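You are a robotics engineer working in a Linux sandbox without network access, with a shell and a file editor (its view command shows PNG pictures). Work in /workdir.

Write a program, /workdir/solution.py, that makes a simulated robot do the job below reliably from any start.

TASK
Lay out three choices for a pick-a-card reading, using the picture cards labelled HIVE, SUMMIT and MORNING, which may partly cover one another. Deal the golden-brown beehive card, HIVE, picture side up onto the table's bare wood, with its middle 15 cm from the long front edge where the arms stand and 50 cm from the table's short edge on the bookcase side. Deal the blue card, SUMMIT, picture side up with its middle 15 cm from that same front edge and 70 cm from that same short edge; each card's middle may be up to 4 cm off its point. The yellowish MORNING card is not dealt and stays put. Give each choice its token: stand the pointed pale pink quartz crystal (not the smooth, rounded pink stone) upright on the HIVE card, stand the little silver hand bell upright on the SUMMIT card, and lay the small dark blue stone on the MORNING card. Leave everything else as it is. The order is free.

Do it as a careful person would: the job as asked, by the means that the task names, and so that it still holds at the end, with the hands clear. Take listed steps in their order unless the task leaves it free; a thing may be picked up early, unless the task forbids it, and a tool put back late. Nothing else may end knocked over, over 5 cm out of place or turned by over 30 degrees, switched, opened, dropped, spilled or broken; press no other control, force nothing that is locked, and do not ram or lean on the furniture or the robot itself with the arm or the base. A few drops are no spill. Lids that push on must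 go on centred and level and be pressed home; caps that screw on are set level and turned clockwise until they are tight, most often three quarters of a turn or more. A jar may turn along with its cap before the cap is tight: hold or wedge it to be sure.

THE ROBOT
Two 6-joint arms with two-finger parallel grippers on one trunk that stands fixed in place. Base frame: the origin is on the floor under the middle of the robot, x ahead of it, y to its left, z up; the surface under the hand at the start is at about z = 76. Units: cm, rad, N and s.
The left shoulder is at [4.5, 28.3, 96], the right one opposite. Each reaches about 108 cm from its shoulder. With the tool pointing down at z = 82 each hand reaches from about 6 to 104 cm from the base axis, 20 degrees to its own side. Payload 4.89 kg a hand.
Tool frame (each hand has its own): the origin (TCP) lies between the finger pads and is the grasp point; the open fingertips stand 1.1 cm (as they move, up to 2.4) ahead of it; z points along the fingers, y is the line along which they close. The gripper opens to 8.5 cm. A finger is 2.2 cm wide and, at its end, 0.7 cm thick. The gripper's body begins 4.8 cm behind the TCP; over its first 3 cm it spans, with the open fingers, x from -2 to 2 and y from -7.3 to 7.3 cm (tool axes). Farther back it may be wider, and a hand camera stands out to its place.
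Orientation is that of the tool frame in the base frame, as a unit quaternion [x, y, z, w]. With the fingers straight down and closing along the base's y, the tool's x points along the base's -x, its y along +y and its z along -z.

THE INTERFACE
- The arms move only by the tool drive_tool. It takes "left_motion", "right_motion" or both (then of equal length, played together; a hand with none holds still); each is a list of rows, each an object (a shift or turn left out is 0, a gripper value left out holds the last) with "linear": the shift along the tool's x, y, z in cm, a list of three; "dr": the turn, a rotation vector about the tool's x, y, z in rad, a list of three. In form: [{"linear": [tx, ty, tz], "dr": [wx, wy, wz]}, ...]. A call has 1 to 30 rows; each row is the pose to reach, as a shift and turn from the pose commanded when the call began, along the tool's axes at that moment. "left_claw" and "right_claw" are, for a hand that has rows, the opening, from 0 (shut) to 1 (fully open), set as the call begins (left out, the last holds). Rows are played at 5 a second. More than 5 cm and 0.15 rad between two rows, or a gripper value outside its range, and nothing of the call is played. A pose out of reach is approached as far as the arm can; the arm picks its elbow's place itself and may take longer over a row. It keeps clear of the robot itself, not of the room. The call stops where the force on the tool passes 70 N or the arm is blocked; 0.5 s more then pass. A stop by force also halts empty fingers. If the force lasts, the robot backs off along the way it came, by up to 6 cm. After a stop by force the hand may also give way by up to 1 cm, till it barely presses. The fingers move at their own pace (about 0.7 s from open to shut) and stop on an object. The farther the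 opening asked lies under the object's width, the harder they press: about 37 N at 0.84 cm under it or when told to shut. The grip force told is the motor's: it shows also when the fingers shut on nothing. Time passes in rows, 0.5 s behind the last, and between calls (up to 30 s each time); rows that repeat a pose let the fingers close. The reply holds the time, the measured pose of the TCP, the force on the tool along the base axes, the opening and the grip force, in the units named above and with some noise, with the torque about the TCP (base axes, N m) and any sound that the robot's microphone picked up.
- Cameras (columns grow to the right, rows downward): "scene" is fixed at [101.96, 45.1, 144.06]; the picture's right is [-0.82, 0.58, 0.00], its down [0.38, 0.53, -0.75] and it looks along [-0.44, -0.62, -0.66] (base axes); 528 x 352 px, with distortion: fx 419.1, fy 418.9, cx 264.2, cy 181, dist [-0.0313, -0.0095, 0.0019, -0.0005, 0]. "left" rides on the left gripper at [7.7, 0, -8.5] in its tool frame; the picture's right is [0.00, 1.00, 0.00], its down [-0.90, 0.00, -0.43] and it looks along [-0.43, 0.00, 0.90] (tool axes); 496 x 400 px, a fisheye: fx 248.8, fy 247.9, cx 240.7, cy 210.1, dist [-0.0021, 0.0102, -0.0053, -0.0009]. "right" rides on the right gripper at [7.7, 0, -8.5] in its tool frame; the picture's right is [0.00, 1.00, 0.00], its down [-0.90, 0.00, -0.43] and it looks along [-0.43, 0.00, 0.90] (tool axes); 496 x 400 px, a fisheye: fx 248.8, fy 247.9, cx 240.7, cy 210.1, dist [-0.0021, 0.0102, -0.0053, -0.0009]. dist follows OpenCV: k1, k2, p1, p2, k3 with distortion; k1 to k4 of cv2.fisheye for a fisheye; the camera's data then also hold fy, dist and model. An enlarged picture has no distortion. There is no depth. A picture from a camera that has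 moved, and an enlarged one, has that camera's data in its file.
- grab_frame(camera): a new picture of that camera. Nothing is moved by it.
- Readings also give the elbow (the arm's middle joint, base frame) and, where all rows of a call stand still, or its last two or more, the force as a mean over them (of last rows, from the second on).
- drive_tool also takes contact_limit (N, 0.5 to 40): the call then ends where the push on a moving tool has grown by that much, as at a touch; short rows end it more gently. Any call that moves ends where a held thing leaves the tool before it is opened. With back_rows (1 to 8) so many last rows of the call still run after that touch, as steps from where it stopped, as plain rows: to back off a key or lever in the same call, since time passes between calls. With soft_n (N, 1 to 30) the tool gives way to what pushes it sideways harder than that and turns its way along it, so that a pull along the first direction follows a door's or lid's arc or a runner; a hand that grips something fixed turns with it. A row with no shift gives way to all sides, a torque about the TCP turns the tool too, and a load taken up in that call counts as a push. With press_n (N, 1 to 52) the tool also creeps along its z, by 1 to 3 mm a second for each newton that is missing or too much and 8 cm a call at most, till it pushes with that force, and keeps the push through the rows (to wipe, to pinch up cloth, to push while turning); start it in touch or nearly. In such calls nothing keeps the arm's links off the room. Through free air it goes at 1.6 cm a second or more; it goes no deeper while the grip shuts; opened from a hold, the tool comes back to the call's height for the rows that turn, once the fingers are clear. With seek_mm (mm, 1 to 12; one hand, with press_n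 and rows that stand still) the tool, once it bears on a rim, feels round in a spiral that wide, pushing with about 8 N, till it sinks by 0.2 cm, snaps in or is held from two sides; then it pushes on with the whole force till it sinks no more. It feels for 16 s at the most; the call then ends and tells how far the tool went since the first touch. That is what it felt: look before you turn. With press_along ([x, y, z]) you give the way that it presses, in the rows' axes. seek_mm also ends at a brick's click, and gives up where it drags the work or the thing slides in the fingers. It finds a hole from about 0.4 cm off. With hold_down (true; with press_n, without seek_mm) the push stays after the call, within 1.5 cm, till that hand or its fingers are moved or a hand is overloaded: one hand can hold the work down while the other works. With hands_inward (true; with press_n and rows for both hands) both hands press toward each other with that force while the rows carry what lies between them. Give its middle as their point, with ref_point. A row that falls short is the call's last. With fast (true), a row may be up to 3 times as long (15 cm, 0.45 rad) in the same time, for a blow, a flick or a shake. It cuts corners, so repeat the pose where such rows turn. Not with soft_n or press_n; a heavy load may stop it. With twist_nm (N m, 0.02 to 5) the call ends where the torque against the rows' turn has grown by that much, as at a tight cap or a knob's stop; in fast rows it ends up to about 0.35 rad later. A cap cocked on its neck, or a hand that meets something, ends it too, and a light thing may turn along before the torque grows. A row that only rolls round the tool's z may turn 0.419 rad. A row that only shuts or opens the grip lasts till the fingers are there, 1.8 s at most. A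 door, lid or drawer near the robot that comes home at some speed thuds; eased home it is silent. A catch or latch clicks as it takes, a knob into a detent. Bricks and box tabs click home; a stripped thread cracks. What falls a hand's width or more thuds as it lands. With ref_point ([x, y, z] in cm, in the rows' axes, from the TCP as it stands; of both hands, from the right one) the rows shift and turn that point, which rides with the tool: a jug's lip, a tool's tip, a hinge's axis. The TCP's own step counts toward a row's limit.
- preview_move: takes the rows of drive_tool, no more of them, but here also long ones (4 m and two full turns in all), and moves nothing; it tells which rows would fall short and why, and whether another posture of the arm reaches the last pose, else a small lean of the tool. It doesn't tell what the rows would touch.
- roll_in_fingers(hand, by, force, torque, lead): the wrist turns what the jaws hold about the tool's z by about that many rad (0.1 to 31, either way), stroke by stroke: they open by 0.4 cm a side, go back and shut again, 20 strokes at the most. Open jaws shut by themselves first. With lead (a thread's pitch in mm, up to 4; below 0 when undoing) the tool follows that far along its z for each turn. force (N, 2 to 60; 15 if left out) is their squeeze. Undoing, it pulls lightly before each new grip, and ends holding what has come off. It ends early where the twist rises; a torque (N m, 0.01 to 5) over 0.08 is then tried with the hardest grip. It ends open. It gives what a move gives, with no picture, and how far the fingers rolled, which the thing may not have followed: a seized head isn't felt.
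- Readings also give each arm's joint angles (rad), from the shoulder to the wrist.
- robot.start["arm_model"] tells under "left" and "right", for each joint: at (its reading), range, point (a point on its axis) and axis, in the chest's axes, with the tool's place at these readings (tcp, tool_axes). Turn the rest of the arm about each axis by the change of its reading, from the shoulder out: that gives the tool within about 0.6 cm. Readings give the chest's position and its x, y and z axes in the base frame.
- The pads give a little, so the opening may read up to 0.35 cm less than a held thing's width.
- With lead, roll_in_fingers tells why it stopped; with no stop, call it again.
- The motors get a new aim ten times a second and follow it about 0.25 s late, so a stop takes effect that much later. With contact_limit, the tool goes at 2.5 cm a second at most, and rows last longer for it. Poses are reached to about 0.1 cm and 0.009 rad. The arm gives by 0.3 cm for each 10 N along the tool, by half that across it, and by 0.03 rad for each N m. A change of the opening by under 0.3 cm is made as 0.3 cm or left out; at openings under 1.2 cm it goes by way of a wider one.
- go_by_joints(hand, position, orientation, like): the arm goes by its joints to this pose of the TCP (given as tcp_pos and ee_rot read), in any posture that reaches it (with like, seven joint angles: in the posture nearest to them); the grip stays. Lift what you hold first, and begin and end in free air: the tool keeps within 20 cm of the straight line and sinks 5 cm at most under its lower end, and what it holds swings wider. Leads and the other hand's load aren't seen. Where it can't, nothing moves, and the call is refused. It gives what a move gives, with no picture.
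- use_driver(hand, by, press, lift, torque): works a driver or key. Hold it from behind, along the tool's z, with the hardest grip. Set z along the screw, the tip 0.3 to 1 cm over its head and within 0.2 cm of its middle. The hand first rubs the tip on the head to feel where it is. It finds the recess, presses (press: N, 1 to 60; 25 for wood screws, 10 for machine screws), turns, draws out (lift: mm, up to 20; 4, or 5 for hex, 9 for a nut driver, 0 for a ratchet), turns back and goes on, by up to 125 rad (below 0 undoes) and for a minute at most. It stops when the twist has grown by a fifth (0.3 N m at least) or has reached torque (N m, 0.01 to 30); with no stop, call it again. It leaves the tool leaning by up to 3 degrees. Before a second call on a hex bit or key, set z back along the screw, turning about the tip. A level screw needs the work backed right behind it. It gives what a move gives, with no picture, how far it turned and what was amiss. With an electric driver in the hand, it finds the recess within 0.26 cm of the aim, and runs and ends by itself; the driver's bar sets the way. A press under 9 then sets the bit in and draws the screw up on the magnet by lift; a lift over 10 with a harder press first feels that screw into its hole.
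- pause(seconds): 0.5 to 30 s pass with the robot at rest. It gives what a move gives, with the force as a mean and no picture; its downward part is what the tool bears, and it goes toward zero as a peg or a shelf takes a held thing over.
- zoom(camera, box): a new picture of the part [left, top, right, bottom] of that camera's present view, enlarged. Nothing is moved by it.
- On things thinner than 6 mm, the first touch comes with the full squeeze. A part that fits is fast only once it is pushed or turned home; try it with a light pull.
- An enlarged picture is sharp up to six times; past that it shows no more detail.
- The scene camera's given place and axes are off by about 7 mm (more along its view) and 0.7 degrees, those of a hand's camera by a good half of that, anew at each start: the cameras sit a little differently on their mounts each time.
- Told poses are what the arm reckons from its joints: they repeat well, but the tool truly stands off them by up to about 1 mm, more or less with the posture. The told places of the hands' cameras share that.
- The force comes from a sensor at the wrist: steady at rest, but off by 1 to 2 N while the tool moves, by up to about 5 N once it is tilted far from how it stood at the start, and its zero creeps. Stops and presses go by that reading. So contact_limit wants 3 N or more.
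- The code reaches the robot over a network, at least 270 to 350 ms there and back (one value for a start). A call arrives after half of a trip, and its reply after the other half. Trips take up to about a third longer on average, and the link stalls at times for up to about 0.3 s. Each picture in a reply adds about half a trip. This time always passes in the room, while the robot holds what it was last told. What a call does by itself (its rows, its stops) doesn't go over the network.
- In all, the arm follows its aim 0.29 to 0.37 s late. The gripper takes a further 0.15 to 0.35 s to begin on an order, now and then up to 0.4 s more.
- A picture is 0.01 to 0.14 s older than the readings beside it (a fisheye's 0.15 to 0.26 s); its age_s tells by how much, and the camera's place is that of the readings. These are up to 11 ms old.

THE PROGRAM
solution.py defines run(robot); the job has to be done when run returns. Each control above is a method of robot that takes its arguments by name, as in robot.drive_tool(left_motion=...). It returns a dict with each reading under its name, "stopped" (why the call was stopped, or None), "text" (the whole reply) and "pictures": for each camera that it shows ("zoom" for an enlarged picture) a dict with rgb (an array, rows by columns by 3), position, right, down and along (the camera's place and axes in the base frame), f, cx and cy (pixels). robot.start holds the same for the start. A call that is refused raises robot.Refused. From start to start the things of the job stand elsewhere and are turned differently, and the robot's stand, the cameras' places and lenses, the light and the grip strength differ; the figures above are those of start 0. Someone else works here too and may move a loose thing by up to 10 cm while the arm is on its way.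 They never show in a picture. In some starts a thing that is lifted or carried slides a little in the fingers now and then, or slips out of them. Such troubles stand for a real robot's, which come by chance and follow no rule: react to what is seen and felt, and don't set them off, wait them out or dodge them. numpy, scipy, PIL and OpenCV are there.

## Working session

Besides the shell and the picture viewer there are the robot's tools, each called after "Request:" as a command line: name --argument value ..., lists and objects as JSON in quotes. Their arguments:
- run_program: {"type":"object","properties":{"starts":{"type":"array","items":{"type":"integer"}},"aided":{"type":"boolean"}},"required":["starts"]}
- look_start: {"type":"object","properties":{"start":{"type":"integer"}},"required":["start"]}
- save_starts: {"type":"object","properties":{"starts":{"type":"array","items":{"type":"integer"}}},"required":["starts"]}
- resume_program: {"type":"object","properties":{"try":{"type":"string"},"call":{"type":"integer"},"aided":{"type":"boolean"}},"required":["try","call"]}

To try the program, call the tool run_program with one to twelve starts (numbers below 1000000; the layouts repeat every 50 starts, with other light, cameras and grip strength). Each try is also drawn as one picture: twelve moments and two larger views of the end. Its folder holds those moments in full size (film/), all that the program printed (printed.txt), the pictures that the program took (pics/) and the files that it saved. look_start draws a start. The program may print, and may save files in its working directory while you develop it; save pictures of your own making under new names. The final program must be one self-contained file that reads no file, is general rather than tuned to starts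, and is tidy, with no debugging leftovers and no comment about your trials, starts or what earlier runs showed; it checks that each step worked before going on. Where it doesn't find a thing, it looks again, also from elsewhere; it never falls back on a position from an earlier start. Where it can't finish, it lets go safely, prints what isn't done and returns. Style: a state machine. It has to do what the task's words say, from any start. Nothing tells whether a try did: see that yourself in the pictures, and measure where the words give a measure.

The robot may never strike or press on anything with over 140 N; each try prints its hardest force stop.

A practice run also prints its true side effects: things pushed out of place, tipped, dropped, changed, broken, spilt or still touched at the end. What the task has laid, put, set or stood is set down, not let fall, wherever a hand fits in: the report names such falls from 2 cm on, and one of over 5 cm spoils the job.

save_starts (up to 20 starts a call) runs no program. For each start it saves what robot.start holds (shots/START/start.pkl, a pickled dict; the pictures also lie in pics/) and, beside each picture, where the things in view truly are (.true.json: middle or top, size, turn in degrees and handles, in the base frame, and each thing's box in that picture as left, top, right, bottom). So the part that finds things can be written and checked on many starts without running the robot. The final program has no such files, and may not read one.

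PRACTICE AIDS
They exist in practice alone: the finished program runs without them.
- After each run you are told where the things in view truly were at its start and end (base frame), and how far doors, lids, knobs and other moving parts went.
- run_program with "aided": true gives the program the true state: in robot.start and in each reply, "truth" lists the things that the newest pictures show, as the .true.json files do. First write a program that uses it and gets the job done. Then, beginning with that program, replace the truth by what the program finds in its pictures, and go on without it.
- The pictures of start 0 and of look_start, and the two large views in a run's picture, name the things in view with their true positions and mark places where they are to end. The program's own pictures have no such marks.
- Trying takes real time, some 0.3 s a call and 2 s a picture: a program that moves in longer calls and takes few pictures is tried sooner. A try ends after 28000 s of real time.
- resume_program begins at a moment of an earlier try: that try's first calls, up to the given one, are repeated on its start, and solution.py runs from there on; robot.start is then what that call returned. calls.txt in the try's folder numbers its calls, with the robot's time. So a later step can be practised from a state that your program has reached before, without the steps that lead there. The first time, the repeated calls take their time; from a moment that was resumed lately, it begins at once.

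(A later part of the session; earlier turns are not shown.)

```bash
cd /workdir/dev && cat parts/p4_tokens.py parts/p5_hand.py parts/p6_carry.py
```

```text
# ---------------------------------------------------------------- the tokens

BRIGHT, BLUE = (0.3, 0.3, 0.4), (-0.7, -0.3, 1.0)  # weights of the red, green and blue tones
LYING_TILT = 1.72
ROUND = heading(np.arange(24) * np.pi / 12).T


@dataclass(frozen=True)
class Kind:
    name: str
    sections: tuple  # of its body: height, half length, half width
    grip_at: tuple  # how far from its foot it is gripped when upright and when lying
    tone: tuple  # by which it stands out from afar
    spot: tuple  # height and width of the part that stands out
    hue: tuple  # of that part: its red and its blue tone less the green one
    least_merit: float  # of a fit that is believed
    stands: bool = True
    ring: tuple = ()  # height and radius of a ring on top


STONE = Kind("blue stone", ((0.1, 1.55, 1.3), (1.05, 1.55, 1.3), (1.55, 1.25, 1.0), (1.7, 0.5, 0.4)),
             grip_at=(0.85, 0.85), tone=BLUE, spot=(0.9, 2.5), hue=(0.02, 0.22), least_merit=0.45, stands=False)
CRYSTAL = Kind("quartz crystal", ((0, 1.2, 0.85), (0.55, 1.45, 1.05), (1.75, 1.15, 0.9), (2.95, 0.5, 0.25)),
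               grip_at=(1.1, 0.6), tone=BRIGHT, spot=(1.9, 2.2), hue=(0.1, -0.11), least_merit=0.45)
BELL = Kind("hand bell", ((0, 1.15, 1.15), (3.1, 0.72, 0.72), (3.3, 0.55, 0.55), (3.5, 0.1, 0.1)),
            grip_at=(2.1, 1.7), tone=BRIGHT, spot=(3.3, 1.0), hue=(0.16, -0.18), least_merit=0.3, ring=(4.65, 0.67))
KINDS = (STONE, CRYSTAL, BELL)


@dataclass
class Token:
    kind: Kind
    xy: np.ndarray  # of the point where it is gripped
    yaw: float  # of the way in which its body is longest across, or of its ring
    lying: bool

    @property
    def axes(self):
        return turn(self.yaw * UP) @ turn([LYING_TILT * self.lying, 0, 0])

    @property
    def grip_at(self):
        return self.kind.grip_at[self.lying]

    @property
    def height(self):
        """Of the point where it is gripped."""
        heights, _, widths = np.transpose(self.kind.sections)
        return np.interp(self.grip_at, heights, widths) if self.lying else self.grip_at

    @property
    def spine(self):
        """Points along its axis from foot to top."""
        return self._placed(np.linspace(0, sum(self.kind.ring) or self.kind.sections[-1][0], 5)[:, None] * UP)

    def outline(self, margin=0.0):
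        return self.xy + ROUND * ((3.0 if self.lying else 1.6) + margin)

    def _placed(self, points):
        return over_table(self.xy, self.height) + (points - self.grip_at * UP) @ self.axes.T

    def contours(self, view):
        """The closed lines along which the view should show the token's edges."""
        body = self._placed(np.vstack([np.insert(ROUND * halves, 2, height, 1)
                                       for height, *halves in self.kind.sections]))
        spots = view.pixels(body)
        hull = cv2.convexHull(spots.astype(np.float32), returnPoints=False).ravel()
        hull = np.append(hull, hull[0])
        along = np.append(0, np.cumsum(length(np.diff(spots[hull], axis=0))))
        even = np.linspace(0, along[-1], 36, endpoint=False)
        yield np.transpose([np.interp(even, along, values) for values in body[hull].T])
        if self.kind.ring:
            height, radius = self.kind.ring
            yield self._placed(np.insert(ROUND * radius, 1, 0, 1) + height * UP)

    def support(self, views, shifts=((0.0, 0.0),)):
        """How well the views' edges follow the token's contours, for each shift of it."""
        shifts = np.insert(shifts, 2, 0, 1)[:, None]
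        scores = []
        for view in views:
            agreement = []
            for line in self.contours(view):
                spots = view.pixels(line)
                slope = bearing((np.roll(spots, 1, 0) - np.roll(spots, -1, 0)).T)
                agreement.append(-(view.read(view.edges, line + shifts) * heading(2 * slope).T).sum(-1))
            scores.append(np.hstack(agreement).mean(1))
        return np.mean(scores, 0) - 0.5 * np.std(scores, 0)

    def merit(self, views):
        """How well the views agree with the token in shape and hue."""
        height, width = self.kind.spot
        spot = self._placed(height * UP)
        red, green, blue = np.median([tones(view.colours(spot + width / 4 * ROUND @ view.axes[:, :2].T))
                                      for view in views], (0, 1))
        return self.support(views)[0] - length(np.array([red, blue]) - green - self.kind.hue)

    def fitted(self, views):
        def changed(change):
            return Token(self.kind, self.xy + change[:2], self.yaw + change[2], self.lying)

        simplex = np.vstack([np.zeros(3), np.diag([0.15, 0.15, 0.2])])
        return changed(minimize(lambda change: -changed(change).support(views)[0], simplex[0], method="Nelder-Mead",
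                                options={"initial_simplex": simplex, "xatol": 0.02, "fatol": 0.005}).x)


def best_token(kind, views, near, reach):
    """The pose, upright or lying within `reach` of a place, that the enlarged views support best."""
    shifts = lattice(*[np.arange(-reach, reach, 0.2)] * 2).reshape(-1, 2)
    shifts = shifts[length(shifts) < reach]
    poses = [(yaw, False) for yaw in np.arange(6) * np.pi / 6]
    poses += [(yaw, True) for yaw in np.arange(32) * np.pi / 16 if kind.stands]
    found = []
    for yaw, lying in poses:
        support = Token(kind, near, yaw, lying).support(views, shifts)
        found.append(Token(kind, near + shifts[support.argmax()], yaw, lying))
    found.sort(key=lambda token: -token.merit(views))
    return max((token.fitted(views) for token in found[:6]), key=lambda token: token.merit(views))


def token_guesses(kind, views, table):
    """The places where the wide views agree on a spot like the token's, the plainest first."""
    grid, (height, width) = table.grid, kind.spot
    disc = cv2.getStructuringElement(cv2.MORPH_ELLIPSE, (int(1.8 * width / grid.cell) | 1,) * 2)
    layers = []
    for view in views:
        image, seen = view.from_above(grid, height)
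        layers.append((cv2.morphologyEx(tones(image) @ kind.tone, cv2.MORPH_TOPHAT, disc), seen))
    spots = merged(layers, 0.25)
    spots = (cv2.GaussianBlur(spots, None, 0.25 * width / grid.cell)
             - 2 * cv2.GaussianBlur(spots, None, 3 / grid.cell)) * table.top
    peaks = (spots == ndimage.maximum_filter(spots, int(5 / grid.cell))) & (spots > 0.05)
    return grid.xy[peaks][np.argsort(-spots[peaks])]

# ---------------------------------------------------------------- the hands

CLEAR_Z = TABLE_Z + 30  # over everything that stands on the table
FULL_GAP = 8.5
PAD_HALF_WIDTH = 1.1
TIP_AHEAD = 2.4  # of the TCP, with the fingers less than half open
TOOL_LENGTH, WRIST_LINK, WRIST_OFFSET, ARM_SPAN = 24.2, 10.0, 13.4, (20.0, 80.0)


class Hand:
    """One arm with its gripper and its camera."""

    def __init__(self, robot, side):
        self.robot, self.side = robot, side
        self.sign = 1 if side == "left" else -1
        self.reading = robot.start
        self.mount = np.zeros(6)
        self.base = np.add(robot.start["chest position"], robot.start["arm_model"][side]["point"][0])
        self.lens = View(robot.start["pictures"][side], self.tcp, self.axes)
        self.camera_place = self.axes.T @ (self.lens.place - self.tcp)
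        self.camera_axes = self.axes.T @ self.lens.axes

    @property
    def tcp(self):
        return np.array(self.reading[f"{self.side}_tcp_pos"], float)

    @property
    def axes(self):
        return Rotation.from_quat(self.reading[f"{self.side}_ee_rot"]).as_matrix()

    @property
    def gap(self):
        return self.reading[f"{self.side}_finger_gap"]

    def outward(self, xy):
        return bearing(xy[:2] - self.base[:2])

    def is_near(self, xy):
        return length(xy - self.base[:2]) < 102 and xy[0] > self.base[0] + 22

    def reaches(self, tcp, axes):
        """Whether the arm takes this pose with ease, its wrist clear of the table and the trunk."""
        wrist = tcp - TOOL_LENGTH * axes[:, 2]
        radius = length((wrist - self.base)[:2])
        if radius < 2 * WRIST_OFFSET or min(wrist[0], (tcp + axes @ self.camera_place)[0]) < self.base[0] + 16:
            return False
        swing = self.outward(wrist) + self.sign * np.arcsin(WRIST_OFFSET / radius)
        sideways = np.array([-np.sin(swing), np.cos(swing), 0.0])
        link = np.cross(axes[:, 2], sideways)
        if length(link) < 0.3:
            return False
        joint = wrist + self.sign * WRIST_OFFSET * sideways - WRIST_LINK * link / length(link)
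        return (ARM_SPAN[0] < length(joint - self.base) < ARM_SPAN[1]
                and min(joint[2], wrist[2]) > TABLE_Z + 12)

    def _play(self, poses, **options):
        """Drive through the poses, a row each. Returns why the robot stopped, or None."""
        tcp, axes = self.tcp, self.axes
        for first in range(0, len(poses), 30):
            part = poses[first:first + 30]
            rows = [{"linear": (axes.T @ (p - tcp)).tolist(),
                     "dr": Rotation.from_matrix(axes.T @ a).as_rotvec().tolist()} for p, a in part]
            self.reading = self.robot.drive_tool(**{f"{self.side}_motion": rows}, **options)
            if self.reading["stopped"]:
                break
            tcp, axes = part[-1]
        return self.reading["stopped"]

    def move(self, *way, step=4.0, swing=0.12, gap=None, **options):
        """Go straight from pose to pose and come to rest. Returns why the robot stopped, or None."""
        tcp, axes, poses = self.tcp, self.axes, []
        for goal, goal_axes in way:
            spin = Rotation.from_matrix(axes.T @ goal_axes).as_rotvec()
            count = int(max(length(goal - tcp) / step, length(spin) / swing)) + 1
            poses += [(tcp + (goal - tcp) * share, axes @ turn(spin * share))
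                      for share in np.arange(1, count + 1) / count]
            tcp, axes = poses[-1]
        if gap is not None:
            options[f"{self.side}_claw"] = float(gap / FULL_GAP)
        return self._play(poses + poses[-1:] * 2, **options)

    def go(self, *way, **options):
        """A move that has to arrive."""
        stopped = self.move(*way, **options)
        if stopped or length((self.tcp - way[-1][0])[:2]) > 1.0:
            raise Trouble(f"the {self.side} hand did not arrive ({stopped or 'out of reach'})")

    def touch_down(self, depth):
        """Sink gently, by `depth` at most, till the tool bears on something. Returns whether it does."""
        return bool(self.move((self.tcp - depth * UP, self.axes), step=0.12, contact_limit=3))

    def rise(self, by, **options):
        return self.move((self.tcp + by * UP, self.axes), **options)

    def set_gap(self, gap):
        self._play([(self.tcp, self.axes)] * 6, **{f"{self.side}_claw": float(gap / FULL_GAP)})

    def swivel(self, start, goal):
        """The poses from one pose to another that keep the camera on the robot's side of the wrist."""
        (tcp, axes), (goal_tcp, goal_axes) = start, goal
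        yaws = [self.outward(p) + wrap(bearing(a[:, 1]) - np.pi / 2 - self.outward(p)) for p, a in (start, goal)]
        if abs(yaws[1] - yaws[0]) < 2.0:
            return [goal]
        return [((tcp + goal_tcp) / 2, turn(UP * (yaws[1] - yaws[0]) / 2) @ axes), goal]

    def overhead(self, tcp, axes):
        """The pose on high over a pose, drawn in as far as the arm's reach demands."""
        above = np.array([*tcp[:2], max(CLEAR_Z, tcp[2])])
        easy = np.array([*(self.base[:2] + 60 * heading(self.outward(tcp))), above[2]])
        return next((place for place in np.linspace(above, easy, 12) if self.reaches(place, axes)), above), axes

    def travel(self, tcp, axes, gap=FULL_GAP):
        """Take the empty hand up, across and down to a pose."""
        if self.tcp[2] < CLEAR_Z - 1:
            lifted = self.tcp + max(0.0, TABLE_Z + 10 - self.tcp[2]) * UP
            self.move((lifted, self.axes), self.overhead(self.tcp, self.axes), step=3.0)
        self.go(*self.swivel((self.tcp, self.axes), self.overhead(tcp, axes)), (tcp, axes), gap=gap)

    def rest(self):
        place = np.array([self.base[0] + 40, self.base[1] + 16 * self.sign, CLEAR_Z + 2])
        if length(self.tcp - place) > 1:
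            self.travel(place, attitude())

    def picture(self):
        reply = self.robot.grab_frame(camera=self.side)
        return View(reply["pictures"][self.side], self.tcp, self.axes).correct(self.mount)

    def enlarged(self, target, radius):
        """An enlarged picture of all that is within `radius` of the target."""
        local = self.camera_axes.T @ (self.axes.T @ (target - self.tcp) - self.camera_place - self.mount[:3])
        middle = self.lens.pixels(self.lens.place + self.lens.axes @ local)
        half = self.lens.focal[0] * np.arctan(radius / length(local))
        size = self.lens.rgb.shape[1::-1]
        box = np.concatenate([np.clip(middle - half, 0, size), np.clip(middle + half, 0, size)])
        reply = self.robot.zoom(camera=self.side, box=[int(round(edge)) for edge in box])
        return View(reply["pictures"]["zoom"], self.tcp, self.axes).correct(self.mount)

    def aim(self, target, side, slant):
        """Point the camera at the target from on high, `side` rad round it from the arm's own bearing."""
        camera_slant = np.arccos(self.camera_axes[2, 2])
        for share in (1.0, 0.6, 0.0):
            for change in (0.0, -0.15, 0.15, -0.3, 0.3, -0.5, -0.7, -0.9):
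                axes = attitude(self.outward(target) + side * share, slant + change - camera_slant)
                along, offset = axes @ self.camera_axes[:, 2], axes @ self.camera_place
                tcp = target - offset + along * (CLEAR_Z + offset[2] - target[2]) / along[2]
                if self.reaches(tcp, axes):
                    return self.travel(tcp, axes)
        raise Trouble(f"the {self.side} hand cannot look at {np.round(target[:2])}")

    def close_ups(self, target, radius, slant):
        """Three enlarged pictures of the target from different sides."""
        views = []
        for side, steeper in ((-0.9, 0.0), (0.0, 0.25), (0.9, 0.0)):
            self.aim(target, side, slant - steeper)
            views.append(self.enlarged(target, radius))
        return views

    def overview(self):
        """Wide pictures of this arm's half of the table, from attitudes that differ well."""
        views = []
        for ahead, inward, yaw, lean in ((48, -12, 0.0, -0.2), (62, 2, 1.2, 0.1), (76, 14, 0.0, 0.0),
                                         (72, 34, -1.1, 0.0), (62, 36, -0.2, 0.35), (48, 26, 0.2, -0.15)):
            place = np.array([self.base[0] + ahead, self.base[1] - inward * self.sign, CLEAR_Z])
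            self.travel(place, attitude(-yaw * self.sign, lean))
            views.append(self.picture())
        return views


# ---------------------------------------------------------------- planning a carry

TOKEN_GAP = 4.7
TIP_CLEARANCE = 0.25
CARRY_LIFT = 3.0
LEANS = (0.0, 0.15, 0.3, 0.45)
RIGHTING_LEANS = (0.6, -0.95)  # swinging from one to the other sets a lying token upright
# Balls (x, y, z, radius, in tool axes) that fill the fingers, the gripper, the camera and the wrist.
TOOL_BALLS = np.array([(0, side * y, z, radius) for side in (-1, 1) for y, z, radius in
                       ((2.6, 1.3, 1.1), (3.0, -1.0, 1.4), (4.3, -4.0, 2.0), (5.2, -6.5, 2.2))]
                      + [(0, 0, -8.5, 4.0), (7.7, 0, -9.5, 3.0), (0, 0, -15, 5.0), (0, 0, -24, 6.5)])


def tip_drop(points, lean):
    """How far the fingertips reach below points that are given in tool axes."""
    up = attitude(0, lean)[2]
    return points @ up - TIP_AHEAD * up[2] + PAD_HALF_WIDTH * abs(up[0])


@dataclass
class Carry:
    """How a token is taken, carried along a way and put down; attitudes are (yaw, lean)."""
    token: Token
    way: np.ndarray
    taken: tuple
    put: tuple

    @cached_property
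    def hold(self):
        """The token's place between the pads, as deep as keeps the fingertips off the table."""
        spots = lattice(np.linspace(-0.4, 0.4, 9), [0], np.arange(1.8, 3.0, 0.04)).reshape(-1, 3)
        spots = spots[tip_drop(spots, self.taken[1]) < self.token.height - TIP_CLEARANCE]
        return spots[length(spots - (0, 0, 1.0)).argmin()]

    @property
    def put_height(self):
        righted = self.put[1] != self.taken[1]
        return max(self.token.grip_at if righted else self.token.height, tip_drop(self.hold, self.put[1]))

    def pose(self, xy, height, yaw, lean):
        axes = attitude(yaw, lean)
        return over_table(xy, height) - axes @ self.hold, axes

    @property
    def pick_pose(self):
        return self.pose(self.way[0], self.token.height, *self.taken)

    @property
    def put_pose(self):
        return self.pose(self.way[-1], self.put_height, *self.put)

    @property
    def poses(self):
        """The lifted poses from the one place to the other."""
        changes = np.linspace((self.token.height, *self.taken), (self.put_height, *self.put), len(self.way))
        return [self.pose(xy, height + CARRY_LIFT, yaw, lean) for xy, (height, yaw, lean) in zip(self.way, changes)]


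def carry_options(token, outward, goal_outward, room_to_right):
    """The attitudes (awkwardness, taken, put) in which a token can be moved."""
    if token.lying:
        for side in (1, -1):
            off = wrap(token.yaw + side * np.pi / 2 - outward)
            before, after = RIGHTING_LEANS[::side]
            for goal_off in np.arange(-2.0, 2.1, 0.4) if room_to_right and abs(off) < 2.4 else ():
                yield 0.3 * (off - goal_off) ** 2 - side, (outward + off, before), (goal_outward + goal_off, after)
            for lean, goal_off in product(LEANS, (-1.4, 1.4)) if abs(off) < 2.0 else ():
                yield (20 + 0.3 * (off - goal_off) ** 2 + 20 * (lean - 0.3 * np.cos(off)) ** 2,
                       (outward + off, lean), (goal_outward + goal_off, lean))
        return
    _, half_length, half_width = np.max(token.kind.sections, 0)
    for off, goal_off, lean in product(np.linspace(-1.35, 1.35, 19), np.linspace(-0.8, 0.8, 5), LEANS):
        askew = wrap(outward + off - token.yaw, np.pi)
        yield (off ** 2 + goal_off ** 2 + 10 * (lean - 0.25) ** 2 + 12 * (half_length / half_width - 1) * askew ** 2,
               (outward + off, lean), (goal_outward + goal_off, lean))


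def nearness(pose, others):
    """A cost that grows as the tool comes near to other tokens."""
    tcp, axes = pose
    middles = tcp + TOOL_BALLS[:, None, :3] @ axes.T
    room = [(length(middles - other.spine) - TOOL_BALLS[:, 3:]).min() - 1.3 for other in others]
    return sum(max(0.0, 2.0 - free) ** 3 for free in room)


def plan_carry(hand, table, token, goal, others):
    """The easiest carry to the goal that the arm can make clear of the other tokens.

    A fallen token is set upright on the way where it lies on the open wood; from elsewhere
    it is first laid at the goal.
    """
    crowding = table.crowding(token.outline(1.0), [other.outline(4.5) for other in others])
    bend, _ = table.route(crowding, token.xy, goal)
    way = np.vstack([np.linspace(token.xy, bend, 6, endpoint=False), np.linspace(bend, goal, 7)])
    options = carry_options(token, hand.outward(token.xy), hand.outward(goal), table.on_wood(token.xy))
    least, best = 40.0, None
    for cost, taken, put in sorted(options):
        if cost >= least:
            break
        carry = Carry(token, way, taken, put)
        poses = [carry.pick_pose, carry.put_pose, *carry.poses]
        if all(hand.reaches(*pose) for pose in poses):
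            cost += max(nearness(pose, others) for pose in poses)
            if cost < least:
                least, best = cost, carry
    if best is None:
        raise Trouble(f"the {token.kind.name} cannot be gripped where it is")
    return best
```

```bash
cd /workdir/dev && cat parts/p7_scene.py parts/p8_job.py
```

```text
# ---------------------------------------------------------------- keeping track of the things

LEAST_LIKENESS = 0.58


class Scene:
    """What is known of the table and its things. A thing in doubt is looked for when it is asked for."""

    def __init__(self, dealer, carrier):
        self.dealer, self.carrier = dealer, carrier
        self.cards, self.tokens, self.card_views = {}, {}, {}
        self.expected = {}  # by name, where a thing should be
        self.certain = set()
        self.overview = []
        for hand in (carrier, dealer):
            views = self.use(hand).overview()
            hand.mount = mount_error(views)
            self.overview += [view.correct(hand.mount) for view in views]
        self.table = Table(self.overview)

    def use(self, hand):
        """Clear the way for a hand."""
        (self.dealer if hand is self.carrier else self.carrier).rest()
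        return hand

    def doubt(self, name, expected=None):
        self.certain.discard(name)
        if expected is not None:
            self.expected[name] = expected

    def _overviews(self):
        """The wide views at hand, then new ones."""
        yield self.overview
        self.overview = self.use(self.dealer).overview() + self.use(self.carrier).overview()
        yield self.overview

    def _note(self, name, thing):
        self.certain.add(name)
        self.expected[name] = thing.xy
        self.table.forget(thing.outline(0.8))

    def _card_leads(self, name):
        """Guesses at a card, from the place where it should be and then from the whole table."""
        place = self.expected.get(name)
        if place is not None:
            self.use(self.dealer).aim(over_table(place), 0.0, 0.35)
            views = [self.dealer.picture()]
            guesses = card_guesses(name, views, self.table)
            if name in self.cards:
                guesses.append(Card(name, over_table(place), self.cards[name].axes))
            yield from sorted(guesses, key=lambda guess: length(guess.xy - place) / 100 - guess.likeness(views))[:2]
        for views in self._overviews():
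            yield from card_guesses(name, views, self.table)

    def card(self, name):
        if name in self.certain:
            return self.cards[name]
        for guess in self._card_leads(name):
            if not self.dealer.is_near(guess.xy):
                continue
            views = self.use(self.dealer).close_ups(guess.middle, 12, 0.6)
            card = guess.fitted(views)
            if card.likeness(views) > LEAST_LIKENESS:
                self.cards[name], self.card_views[name] = card, views
                self._note(name, card)
                for other in FACES:
                    self.expected.setdefault(other, card.xy)  # one not yet seen may lie under this one
                return card
        raise Trouble(f"the {name} card was not found")

    def _token_leads(self, kind):
        """Places to search for a token, each with its radius, the likeliest first."""
        place = self.expected.get(kind.name)
        if place is not None:
            yield from ((place, 4.0), (place, 11.0))
        for views in self._overviews():
            guesses = [xy for xy in token_guesses(kind, views, self.table) if self.carrier.is_near(xy)]
            yield from ((xy, 4.0) for xy in guesses[:5])
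        if place is not None:
            yield from ((place + 18 * way, 11.0) for way in ROUND[::4] if self.carrier.is_near(place + 18 * way))

    def _examine(self, kind, place, radius):
        """The token if it shows within the radius of a place, else None."""
        views = self.use(self.carrier).close_ups(over_table(place, 2.0), radius + 3.5, 0.75)
        token = best_token(kind, views, place, radius)
        if radius > 4.0:
            return self._examine(kind, token.xy, 4.0) if token.merit(views) > 0.6 * kind.least_merit else None
        return token if token.merit(views) > kind.least_merit else None

    def token(self, kind):
        if kind.name in self.certain:
            return self.tokens[kind]
        for place, radius in self._token_leads(kind):
            token = self._examine(kind, place, radius)
            if token:
                self.tokens[kind] = token
                self._note(kind.name, token)
                return token
        raise Trouble(f"the {kind.name} was not found")


# ---------------------------------------------------------------- the job

ATTEMPTS = 5  # at one step, in one round
ROUNDS = 4  # through all steps; the last one only checks
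HOVER = 7.0
PRESS_LEAN, PRESS_GAP, PRESS_FORCE = 0.3, 0.3, 3
CORNER_INSET = 1.15


class State(Enum):
    SURVEY = auto()
    CHECK = auto()
    SLIDE_CARD = auto()
    PICK_TOKEN = auto()
    CARRY_TOKEN = auto()
    PUT_TOKEN = auto()
    RECOVER = auto()
    FINISH = auto()
    DONE = auto()


@dataclass(frozen=True)
class Spot:
    """Step: know where a token is, so that the cards and the hands can keep clear of it."""
    kind: Kind
    action = State.CHECK

    def __str__(self):
        return f"find the {self.kind.name}"

    def is_done(self, scene):
        return scene.token(self.kind) is not None


@dataclass(frozen=True)
class Draw:
    """Step: bring a card from the pile onto the wood, to a free place near a point."""
    card: str
    point: tuple  # from the front edge, from the short edge on the bookcase side
    action = State.SLIDE_CARD

    def __str__(self):
        return f"draw the {self.card} card onto the wood"

    def is_done(self, scene):
        return scene.table.on_wood(scene.card(self.card).xy, inset=4.0)


class Deal(Draw):
    """Step: bring a card to its point."""

    def __str__(self):
        return f"deal the {self.card} card to its point"

    def is_done(self, scene):
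        given = any(scene.card(self.card).holds(token.xy) for token in scene.tokens.values())
        return length(scene.card(self.card).xy - scene.table.point(*self.point)) < (3.0 if given else 1.5)


@dataclass(frozen=True)
class Give:
    """Step: put a token on a card."""
    kind: Kind
    card: str
    action = State.PICK_TOKEN

    def __str__(self):
        return f"{'stand' if self.kind.stands else 'lay'} the {self.kind.name} on the {self.card} card"

    def is_done(self, scene):
        card, token = scene.card(self.card), scene.token(self.kind)
        return card.holds(token.xy, inset=2.0) and not token.lying


# HIVE waits aside till SUMMIT has passed, and the stone leaves the wood before the cards are dealt.
STEPS = (Spot(STONE), Spot(CRYSTAL), Spot(BELL),
         Draw("HIVE", (18, 36)), Draw("SUMMIT", (18, 66)), Give(STONE, "MORNING"),
         Deal("SUMMIT", (15, 70)), Deal("HIVE", (15, 50)), Give(BELL, "SUMMIT"), Give(CRYSTAL, "HIVE"))


class Job:
    """The state machine: each state's method does its part and returns the next state."""

    def __init__(self, robot):
        self.robot = robot
        self.dealer, self.carrier = Hand(robot, "left"), Hand(robot, "right")
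        self.scene = self.carry = None
        self.holding = False
        self.missed_at = None  # where the look before a grip last failed to show its token
        self.agenda, self.undone = list(STEPS), set(STEPS)
        self.round, self.attempts, self.acted = 1, 0, False

    @property
    def step(self):
        return self.agenda[0]

    def run(self):
        state = State.SURVEY
        while state is not State.DONE:
            try:
                state = getattr(self, state.name.lower())()
            except (Trouble, self.robot.Refused) as trouble:
                print(f"{state.name}: {trouble}")
                state = State.RECOVER

    def survey(self):
        if self.attempts == ATTEMPTS:
            return State.FINISH
        self.attempts += 1
        self.scene = Scene(self.dealer, self.carrier)
        self.attempts = 0
        return State.CHECK

    def check(self):
        """Go on when the step is seen to be done. The job ends with a round that finds nothing to do."""
        if not self.agenda:
            if not self.acted:
                return State.FINISH
            self.agenda, self.round, self.acted = list(STEPS), self.round + 1, False
            self.scene.certain.clear()
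        self.undone.add(self.step)
        if self.attempts <= ATTEMPTS:
            self.attempts += 3  # a search that fails counts for several attempts
            done = self.step.is_done(self.scene)
            self.attempts -= 2
            if done:
                self.undone.remove(self.step)
            elif self.attempts <= ATTEMPTS and self.round < ROUNDS:
                self.acted = True
                return self.step.action
        self.agenda.pop(0)
        self.attempts = 0
        return State.CHECK

    def slide_card(self):
        """Press lightly on the card and slide it round the other things to its place."""
        scene, table = self.scene, self.scene.table
        card = scene.card(self.step.card)
        riders = [token for token in scene.tokens.values() if card.holds(token.xy)]
        others = [token.outline(1.0) for token in scene.tokens.values() if not card.holds(token.xy)]
        others += [other.outline() for other in scene.cards.values() if other is not card and table.on_wood(other.xy)]
        crowding = table.crowding(card.outline(0.5), others)
        goal = table.free_place(crowding, table.point(*self.step.point))
        spot = card.middle
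        if riders or not table.on_wood(card.xy):
            # Pressed where it overlaps others, a card would take them along.
            corner = card.free_corner(scene.card_views[card.name], goal)
            spot = card.at(corner * (CARD_SIZE / 2 - CORNER_INSET))
        hand = scene.use(self.dealer)
        yaw = hand.outward(spot)
        if spot is not card.middle:
            yaw += np.clip(wrap(bearing(card.middle - spot) - yaw, np.pi), -0.9, 0.9)
        axes = attitude(yaw, PRESS_LEAN)
        tcp = over_table(spot) - axes @ (PAD_HALF_WIDTH, 0, TIP_AHEAD)
        shifts = [np.append(xy - card.xy, 0) for xy in table.route(crowding, card.xy, goal)]

        scene.doubt(card.name)
        hand.travel(tcp + HOVER * UP, axes)
        if card.likeness([hand.picture()]) < 0.7 * LEAST_LIKENESS and self._first_miss(card.xy):
            raise Trouble(f"the {card.name} card is not where it was")
        if hand.move((tcp + (spot[2] - TABLE_Z + 1.2) * UP, axes), step=0.5, gap=PRESS_GAP, contact_limit=5):
            raise Trouble(f"the fingers met something over the {card.name} card")
        if not hand.touch_down(spot[2] - TABLE_Z + 2.0):
            raise Trouble(f"the fingers did not feel the {card.name} card")

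        scene.doubt(card.name, goal)
        for token in riders:
            scene.doubt(token.kind.name, token.xy + goal - card.xy)
        start, press = hand.tcp, {"press_n": PRESS_FORCE, "press_along": (axes.T @ -UP).tolist()}
        # Slowly at first, so that the fingers follow the card down from whatever it lay on.
        hand.go((start + shifts[0] * min(1.0, 8 / (length(shifts[0]) + 1e-6)), axes), step=0.14, **press)
        hand.go(*((start + shift + (hand.tcp - start) * UP, axes) for shift in shifts), step=0.6, **press)
        hand.rise(HOVER, step=0.7)
        return State.CHECK

    def _first_miss(self, xy):
        """Whether a thing is missed here for the first time; if not, a closer search has found it here since."""
        first = self.missed_at is None or length(xy - self.missed_at) > 0.5
        self.missed_at = xy
        return first

    def pick_token(self):
        scene, kind = self.scene, self.step.kind
        goal, token = scene.card(self.step.card).xy, scene.token(kind)
        hand = scene.use(self.carrier)
        others = [other for other in scene.tokens.values() if other is not token]
        self.carry = plan_carry(hand, scene.table, token, goal, others)
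        tcp, axes = self.carry.pick_pose

        scene.doubt(kind.name)
        hand.travel(tcp + HOVER * UP, axes, gap=TOKEN_GAP)
        views = [hand.enlarged(over_table(token.xy, 2.0), 6.0)]
        seen = token.fitted(views)
        if ((seen.merit(views) < 0.7 * kind.least_merit or length(seen.xy - token.xy) > 0.7)
                and self._first_miss(token.xy)):
            raise Trouble(f"the {kind.name} is not where it was")
        if hand.move((tcp, axes), step=0.5, contact_limit=4) and hand.tcp[2] > tcp[2] + 0.4:
            raise Trouble(f"the fingers met something on their way to the {kind.name}")
        hand.set_gap(0.0)
        self.holding = True
        if not 1.0 < hand.gap < 3.8:
            raise Trouble(f"the fingers did not close on the {kind.name}")
        return State.CARRY_TOKEN

    def carry_token(self):
        hand, name = self.carrier, self.step.kind.name
        lifted, *way = self.carry.poses
        stopped = hand.move(lifted, step=0.5) or hand.move(*way, step=1.2, swing=0.06)
        passed = self.carry.way[:length(self.carry.way - hand.tcp[:2]).argmin() + 1]
        self.scene.doubt(name, passed[np.abs(length(passed - hand.tcp[:2]) - 3.0).argmin()])
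        if hand.gap < 0.15:
            raise Trouble(f"the {name} slipped from the fingers")
        if stopped or length(hand.tcp - way[-1][0]) > 1.5:
            raise Trouble(f"the {name} did not arrive ({stopped or 'out of reach'})")
        return State.PUT_TOKEN

    def put_token(self):
        self.scene.doubt(self.step.kind.name, self.carry.way[-1])
        self._let_go()
        return State.CHECK

    def _let_go(self):
        """Lower what the fingers hold till it bears on something, and only then open them."""
        hand = self.carrier
        if hand.gap > 0.15:
            foot = (hand.tcp + hand.axes @ self.carry.hold)[2] - self.carry.put_height
            if hand.touch_down(foot - TABLE_Z + 1.5):
                hand.rise(0.1)
        hand.set_gap(TOKEN_GAP)
        self.holding = False
        hand.rise(HOVER, step=0.7)

    def recover(self):
        try:
            if self.holding:
                self._let_go()
        except self.robot.Refused as refusal:
            print(f"RECOVER: {refusal}")
            return State.FINISH
        return State.CHECK if self.scene else State.SURVEY

    def finish(self):
        for hand in (self.carrier, self.dealer):
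            try:
                hand.rest()
            except (Trouble, self.robot.Refused) as trouble:
                print(f"FINISH: {trouble}")
        undone = [str(step) for step in STEPS if step in self.undone]
        print("Not done: " + "; ".join(undone) + "." if undone else "The reading is laid out.")
        return State.DONE


def run(robot):
    Job(robot).run()
```

```bash
cd /workdir/dev && cat parts/p3_cards.py && cat shim.py e7.py sm.py lg.sh ed.py
```

```text
# ---------------------------------------------------------------- the cards

CARD_SIZE = np.array([14.2, 9.7])
CARD_CORNERS = np.array([[-1, -1], [1, -1], [1, 1], [-1, 1]])
# The cards' faces in patches of about 1 cm, one hex digit each for red, green and blue.
SKETCHES = {
    "HIVE": """
        976 965 965 965 965 865 975 a75 a75 a74 a74 974 974 864
        a86 c96 865 855 755 774 b84 b84 984 c94 c84 a84 a84 974
        b96 db7 755 855 965 864 a85 b85 b94 c94 c94 c94 a84 864
        b86 ca7 865 855 855 764 da6 eb6 ea6 da5 c94 b94 a84 974
        b96 ca7 a65 865 865 865 b95 fc6 fc7 fc7 eb5 c94 c94 974
        b86 c97 865 965 965 865 c96 fc6 fc7 fc7 da5 c94 b94 964
        b96 db7 965 865 865 865 ca6 eb6 da6 da5 ea5 c94 b84 974
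        b96 da7 965 965 865 975 b85 c95 c95 ea5 da4 b84 a84 974
        a86 b96 865 965 865 874 b84 b94 b94 c94 c94 b84 a84 974
        975 975 975 865 865 975 a75 a75 a75 a85 a75 a85 974 865""",
    "SUMMIT": """
        977 a77 b97 b97 c97 c97 c97 c97 c98 c97 c97 c97 a88 a87
        977 a77 da7 da7 eb7 db7 ca7 ca6 ca7 ca7 eb7 eb7 b87 a77
        977 766 766 766 766 766 766 776 776 766 766 766 766 a77
        877 667 677 677 677 677 677 678 677 677 677 677 677 877
        878 778 78a 78a 779 78a 78a 78a 78a 89b 78a 78a 78a 878
        a99 9ab 9ac aac 89a abc 9ac abc abc 9bd ccd 9ad 99c 988
        a99 9ab aac bcd 9ab ede bce cde ede bce abd cce cde 989
        a99 eee ccd ede ccd cce dde dde cce dde ddf cce eef baa
        988 aac aac aac bbd abd aad aad bbd bbd bbd aad aad a99
        977 988 989 989 a89 989 989 989 a89 a9a a8a 989 989 a77""",
    "MORNING": """
        a85 974 974 974 984 a84 a95 b95 ca6 ca6 ca6 b95 a84 974
        a85 b95 884 884 994 aa4 aa5 cc6 fd8 fe9 fd8 eb6 da5 a84
        b85 b95 884 884 994 aa5 aa4 cb6 fd8 fe9 fd8 eb6 da5 b84
        b86 b85 884 884 994 aa5 aa5 dc8 fd9 fd8 fd8 eb6 da5 b85
        a85 b85 884 884 994 9a4 bb6 eea feb fd9 fd8 eb6 da5 a84
        a85 b95 884 884 994 9a4 bb6 eeb fea fd9 fd8 db5 da5 a84
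        a85 b95 874 884 994 9a4 aa4 cc7 ed8 fd8 fd8 eb6 da5 a84
        a85 c96 874 884 994 994 9a4 cb6 ed7 fd8 fd8 eb6 c95 a84
        a85 b85 874 884 894 994 aa5 bb6 fd8 fd8 fd8 da5 da5 a74
        864 974 974 874 974 974 984 984 a95 b95 b95 a84 974 864""",
}
FACES = {name: tones(17 * np.array([[int(digit, 16) for digit in patch] for patch in sketch.split()]))
         .reshape(10, 14, 3) for name, sketch in SKETCHES.items()}


@dataclass
class Card:
    name: str
    middle: np.ndarray
    axes: np.ndarray  # columns: along its long side, along its short side, out of its face

    @property
    def xy(self):
        return self.middle[:2]

    def at(self, on_face):
        return self.middle + on_face @ self.axes[:, :2].T

    def outline(self, margin=0.0):
        return self.at(CARD_CORNERS * (CARD_SIZE / 2 + margin))[:, :2]

    def holds(self, xy, inset=0.0):
        return np.all(np.abs((xy - self.xy) @ self.axes[:2, :2]) < CARD_SIZE / 2 - inset)

    def mismatch(self, view):
        """Patch by patch, how the tones that the view shows differ from those of the card's face."""
        fine = lattice(*((np.arange(count) + 0.5) / count - 0.5 for count in (50, 70)))[..., ::-1]
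        patches = cv2.resize(view.colours(self.at(fine * CARD_SIZE)), (14, 10), interpolation=cv2.INTER_AREA)
        gaps = (tones(patches) - FACES[self.name]).reshape(-1, 3)
        return gaps - np.median(gaps, 0)

    def likeness(self, views):
        """The share of the card's patches that the views bear out."""
        return np.median([np.mean(length(self.mismatch(view) @ HUE_FIRST) < 0.11) for view in views])

    def free_corner(self, views, toward):
        """The corner with the most bare cloth around it; of equals, the one nearest to a place."""
        def cost(corner):
            fan = heading(bearing(corner) + np.linspace(-2.0, 2.0, 21)).T
            around = self.at(corner * CARD_SIZE / 2 + np.vstack([1.5 * fan, 2.5 * fan]))
            brightness = np.mean([tones(view.colours(around)) for view in views])
            return brightness + 0.05 * length(self.at(corner * CARD_SIZE / 2)[:2] - toward)

        return min(CARD_CORNERS, key=cost)

    def fitted(self, views):
        """The card shifted, turned and tilted till its face matches the views."""
        def changed(change):
            return Card(self.name, self.middle + change[:3], turn(change[3:] / 5) @ self.axes)

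        def misfit(change):
            return np.concatenate([0.1 * change] + [changed(change).mismatch(view).ravel() for view in views])

        change = np.zeros(6)
        for tolerance in (0.3, 0.08):
            change = least_squares(misfit, change, loss="cauchy", f_scale=tolerance, max_nfev=30).x
        return changed(change)


def card_guesses(name, views, table):
    """The likeliest places of a card in wide views, the best first."""
    face = (FACES[name] - FACES[name].mean((0, 1))) @ HUE_FIRST
    face = cv2.resize(face.astype(np.float32), tuple(np.rint(2 * CARD_SIZE).astype(int)))
    mosaic = cv2.GaussianBlur(merged([view.from_above(table.grid, 0.3) for view in views]), None, 1.2)
    mosaic = (tones(mosaic) @ HUE_FIRST).astype(np.float32)
    span = np.arange(-85, 85, 0.5)
    square = lattice(span, span)[..., ::-1]
    found = []
    for yaw in np.arange(0, 2 * np.pi, np.pi / 24):
        axes = turn(yaw * UP)
        xy = table.point(45, table.width / 2) + square @ axes[:2, :2].T
        image = cv2.remap(mosaic, table.grid.index(xy)[..., ::-1].astype(np.float32), None, cv2.INTER_LINEAR,
                          borderMode=cv2.BORDER_REPLICATE)
        spread = (cv2.blur(image ** 2, face.shape[1::-1], anchor=(0, 0))
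                  - cv2.blur(image, face.shape[1::-1], anchor=(0, 0)) ** 2).sum(-1)
        match = cv2.matchTemplate(image, face, cv2.TM_CCOEFF)
        match /= np.sqrt(spread[:match.shape[0], :match.shape[1]] + 0.01)
        row, column = np.unravel_index(match.argmax(), match.shape)
        middle = xy[row:row + face.shape[0], column:column + face.shape[1]].mean((0, 1))
        found.append((match.max(), Card(name, over_table(middle, 0.3), axes)))
    guesses = []
    for _, card in sorted(found, key=lambda item: -item[0]):
        if all(length(card.xy - other.xy) > 4 or card.axes[:, 0] @ other.axes[:, 0] < 0.8 for other in guesses):
            guesses.append(card)
    return guesses[:3]


# ======== development shim (not part of the final program)
import pickle as _pk
_LOG=open('log.txt','w')
def log(*a): _print(*a,file=_LOG,flush=True)
K={}
class Spy:
    def __init__(s,r): s.r=r; s.start=r.start; s.Refused=r.Refused; s.n=0; s.note(r.start)
    def note(s,r):
        for t in r.get('truth') or []: K[t['name']]=t
    def __getattr__(s,name):
        def call(**k):
            r=getattr(s.r,name)(**k); s.n+=1; s.note(r)
            if name=='drive_tool':
                h='left' if 'left_motion' in k else 'right'
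                extra=[l for l in r['text'].split('\n') if 'sound' in l or 'heard' in l or 'short' in l]
                log(f'  {s.n}',h[0],r['t'],r[h+'_tcp_pos'],'F',r[h+'_contact_force'],'gap',r[h+'_finger_gap'],r[h+'_finger_force'],(r['stopped'] or '')[:110],*extra)
            return r
        return call
def _keep(fn):
    def f(self,*a,**k):
        v=fn(self,*a,**k); d=dict(v.__dict__); d["half"]=1; d['truth']=dict(K); d['side']=self.side; d['args']=a; d['mount']=self.mount
        d['rgb']=cv2.imencode('.png',v.rgb)[1]
        _pk.dump(d,open(f'v{self.robot.n:04d}_{self.side[0]}{fn.__name__[0]}_{TAG[0]}.pkl','wb')); return v
    return f
TAG=['x']
Hand.picture=_keep(Hand.picture); Hand.enlarged=_keep(Hand.enlarged)
def tr(*names):
    for n in names:
        t=K.get(n)
        if t: log('T',n[:15],t['centre'],t.get('own_corners') or (t['yaw'],t['tilt'],t['size']))
def _wrap(cls,name,after):
    fn=getattr(cls,name) if cls else globals()[name]
    def f(*a,**k):
        r=fn(*a,**k); after(r,*a); return r
    setattr(cls,name,f) if cls else globals().__setitem__(name,f)
def _tag(name,t):
    fn=getattr(Scene,name)
    def f(s,x): TAG[0]=t(x); r=fn(s,x); TAG[0]='hover'; return r
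    setattr(Scene,name,f)
_tag('card',lambda n:n.lower()); _tag('token',lambda k:k.name.split()[1]); TAG[0]='over'
_r=lambda x,n=1:np.round(x,n).tolist()
_wrap(None,'best_token',lambda t,k,V,near,reach:log('## tok',k.name.split()[1],_r(t.xy),'yaw',_r(t.yaw,2),'LYING' if t.lying else 'up','r',reach,'s %.2f m %.2f'%(t.support(V)[0],t.merit(V))))
_wrap(Card,'fitted',lambda c,_,V:log('## card',c.name,_r(c.middle),round(np.degrees(bearing(c.axes[:,0]))),'%.2f'%c.likeness(V)))
_wrap(Card,'likeness',lambda r,c,V:TAG[0]=='hover' and log('## hovercard',c.name,'%.2f'%r))
_wrap(Token,'fitted',lambda t,o,V:len(V)==1 and log('## hovertok',t.kind.name.split()[1],'d %.2f m %.2f'%(length(t.xy-o.xy),t.merit(V))))
_wrap(Table,'route',lambda r,t,c,s,g:log('## route',_r(s),_r(r[0]),_r(g)))
_wrap(Table,'__init__',lambda r,t,V:log('## table',_r(t.corner,2),_r(t.axes[0],3),t.wood_depth,t.width))
_wrap(None,'plan_carry',lambda c,*a:log('## carry',_r(c.taken,2),_r(c.put,2),_r(c.hold,2),'near',_r(max(nearness(p,a[-1]) for p in [c.pick_pose,*c.poses]),2)))
_wrap(Hand,'touch_down',lambda r,h,d:log('## touch',r,_r(h.tcp[2]-76,2),'gap',h.gap))
_wrap(Hand,'set_gap',lambda r,h,g:g==0 and log('## grip',h.gap,_r(h.tcp[2]-76,2)))
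_print=print
def print(*a): _print(*a); log('## PRINT',*a)
def _cmp(r,s,name,thing):
    t=K.get(name.lower()+' card' if name.isupper() else name)
    if t: log('## true',name,t['centre'],t.get('yaw'),t.get('tilt'),'err %.2f'%length(thing.xy-t['centre'][:2]))
_wrap(Scene,'_note',_cmp)
def run(robot): Job(Spy(robot)).run()
CYC=(CRYSTAL,BELL,CRYSTAL,BELL,STONE)*2+(CRYSTAL,BELL)
def drive(job,steps):
    job.agenda=list(steps); job.attempts=0; job.round=1; state=State.CHECK if job.scene else State.SURVEY
    while job.agenda:
        try: state=getattr(job,state.name.lower())()
        except Trouble as t: log('## PRINT',state.name,t); state=State.RECOVER
def run(robot):
    robot=Spy(robot); job=Job(robot); rng=np.random.default_rng(int(job.dealer.tcp[0]*100)+SEED); drive(job,STEPS); sc=job.scene; R=job.carrier
    for kind in CYC:
        step,=[s for s in STEPS if isinstance(s,Give) and s.kind is kind]
        if step in job.undone: continue
        tok=sc.token(kind); oth=[o for o in sc.tokens.values() if o is not tok]; sc.use(R)
        while 1:
            a,b=([15,100],[51,65]) if kind is STONE else ([rng.uniform(35,58),rng.uniform(80,100)],[15,70 if kind is BELL else 50])
            goal=sc.table.point(*(a+rng.uniform(0,1)*np.subtract(b,a)+rng.normal(0,2,2)))
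            if min(length(goal-o.xy) for o in oth)>8: break
        c=plan_carry(R,sc.table,tok,goal,oth); p,A=c.pick_pose; R.travel(p+7*UP,A,gap=4.7); R.move((p,A),step=.7); R.set_gap(0); R.move(*c.poses,step=2)
        for l in (-.6,-.4,-.2,0,.3):
            q=c.pose(goal,tok.height+3,c.put[0],l)
            if R.reaches(*q): break
        R.move(q); R.set_gap(6); R.rise(8); sc.doubt(kind.name,goal+rng.normal(0,2,2)); robot.grab_frame(camera='right'); t=K[kind.name]
        log('## PRINT\n## PRINT DROP',kind.name.split()[1],t['centre'][:2],t['tilt'],'@%d'%robot.n); drive(job,[step]); t=K[kind.name]
        log('## PRINT',('FAIL' if step in job.undone else 'OK'),t['tilt'],'%.1f'%length(np.subtract(t['centre'],K[step.card.lower()+' card']['centre'])[:2]))
    job.finish()
SEED=0
# short summary of run logs
import sys,re,glob,ast,numpy as np
for d in sorted(glob.glob('/workdir/runs/'+sys.argv[1]+'_*')):
    L=open(d+'/log.txt').read().split('\n'); o=[]; m={}; errs=[0]
    for i,l in enumerate(L):
        l=l.replace(', ',',')
        if l.startswith('## tok'):
            w=l.split(); v=float(w[-1]); ok=v>{'stone':.45,'crystal':.45,'bell':.3}[w[2]]
            if ok and 'LYING' not in l and w[-5]=='4.0': m.setdefault(w[2],[]).append(v)
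            else: o.append(' '.join(w[2:4]+w[6:7]+w[8:9]+w[-1:]))
        elif l.startswith('## card'):
            w=l.split(); v=float(w[-1])
            if v>.58: m.setdefault('card',[]).append(v)
            else: o.append(l[3:])
        elif l.startswith('## hover'): m.setdefault('h'+l.split()[2][:2],[]).append(float(l.split()[-1]))
        elif l.startswith('## true'): errs.append(float(l.split()[-1]))
        elif l.startswith('## PRINT'): o.append('!'+l[9:].replace('the ','').replace('quartz ','') if l[9:] else '\n')
        elif l.startswith('## grip'): o.append('g'+l.split()[2])
        elif l.startswith('## touch'): o.append('t'+l.split()[3]+('' if 'True' in l else 'NONE'))
        elif l.startswith('## carry') and float(l.split()[-1])>.5: o.append(l[3:])
        elif re.search('stopped|short|sound|heard',l) and 'as much as' not in l: o.append(re.sub(r' F \[.*?\]','',l)[:170])
    print(d.split('_')[-1],'err',max(errs),' '.join(f'{k}{min(v)}' for k,v in m.items()),'::','|'.join(o))
#!/bin/sh
grep -E '^##|stopped|short|sound|heard' /workdir/runs/$1/log.txt | grep -v 'as much as' | sed 's/^## //; s/, /,/g' | cut -c1-170 | paste -sd'|'
def sub(p,*pairs):
    s=open(p).read()
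    for a,b in zip(pairs[::2],pairs[1::2]):
        assert a in s,(p,a); s=s.replace(a,b)
    open(p,'w').write(s)
def cut(p,a,b,new=''):
    s=open(p).read(); i=s.index(a); j=s.index(b,i); open(p,'w').write(s[:i]+new+s[j:]); return s[i:j]
```

```bash
cd /workdir && ls && ls runs 2>/dev/null | tail -20; ls tries 2>/dev/null | tail
```

```text
dev
log.txt
pics
runs
shots
solution.py
start0
007_start22
007_start29
007_start3
007_start8
009_start4
010_start109
010_start55
010_start56
010_start64
010_start67
010_start75
013_start25
014_start1
014_start2
014_start3
014_start7
014_start75
014_start9
015_start10
015_start2
```

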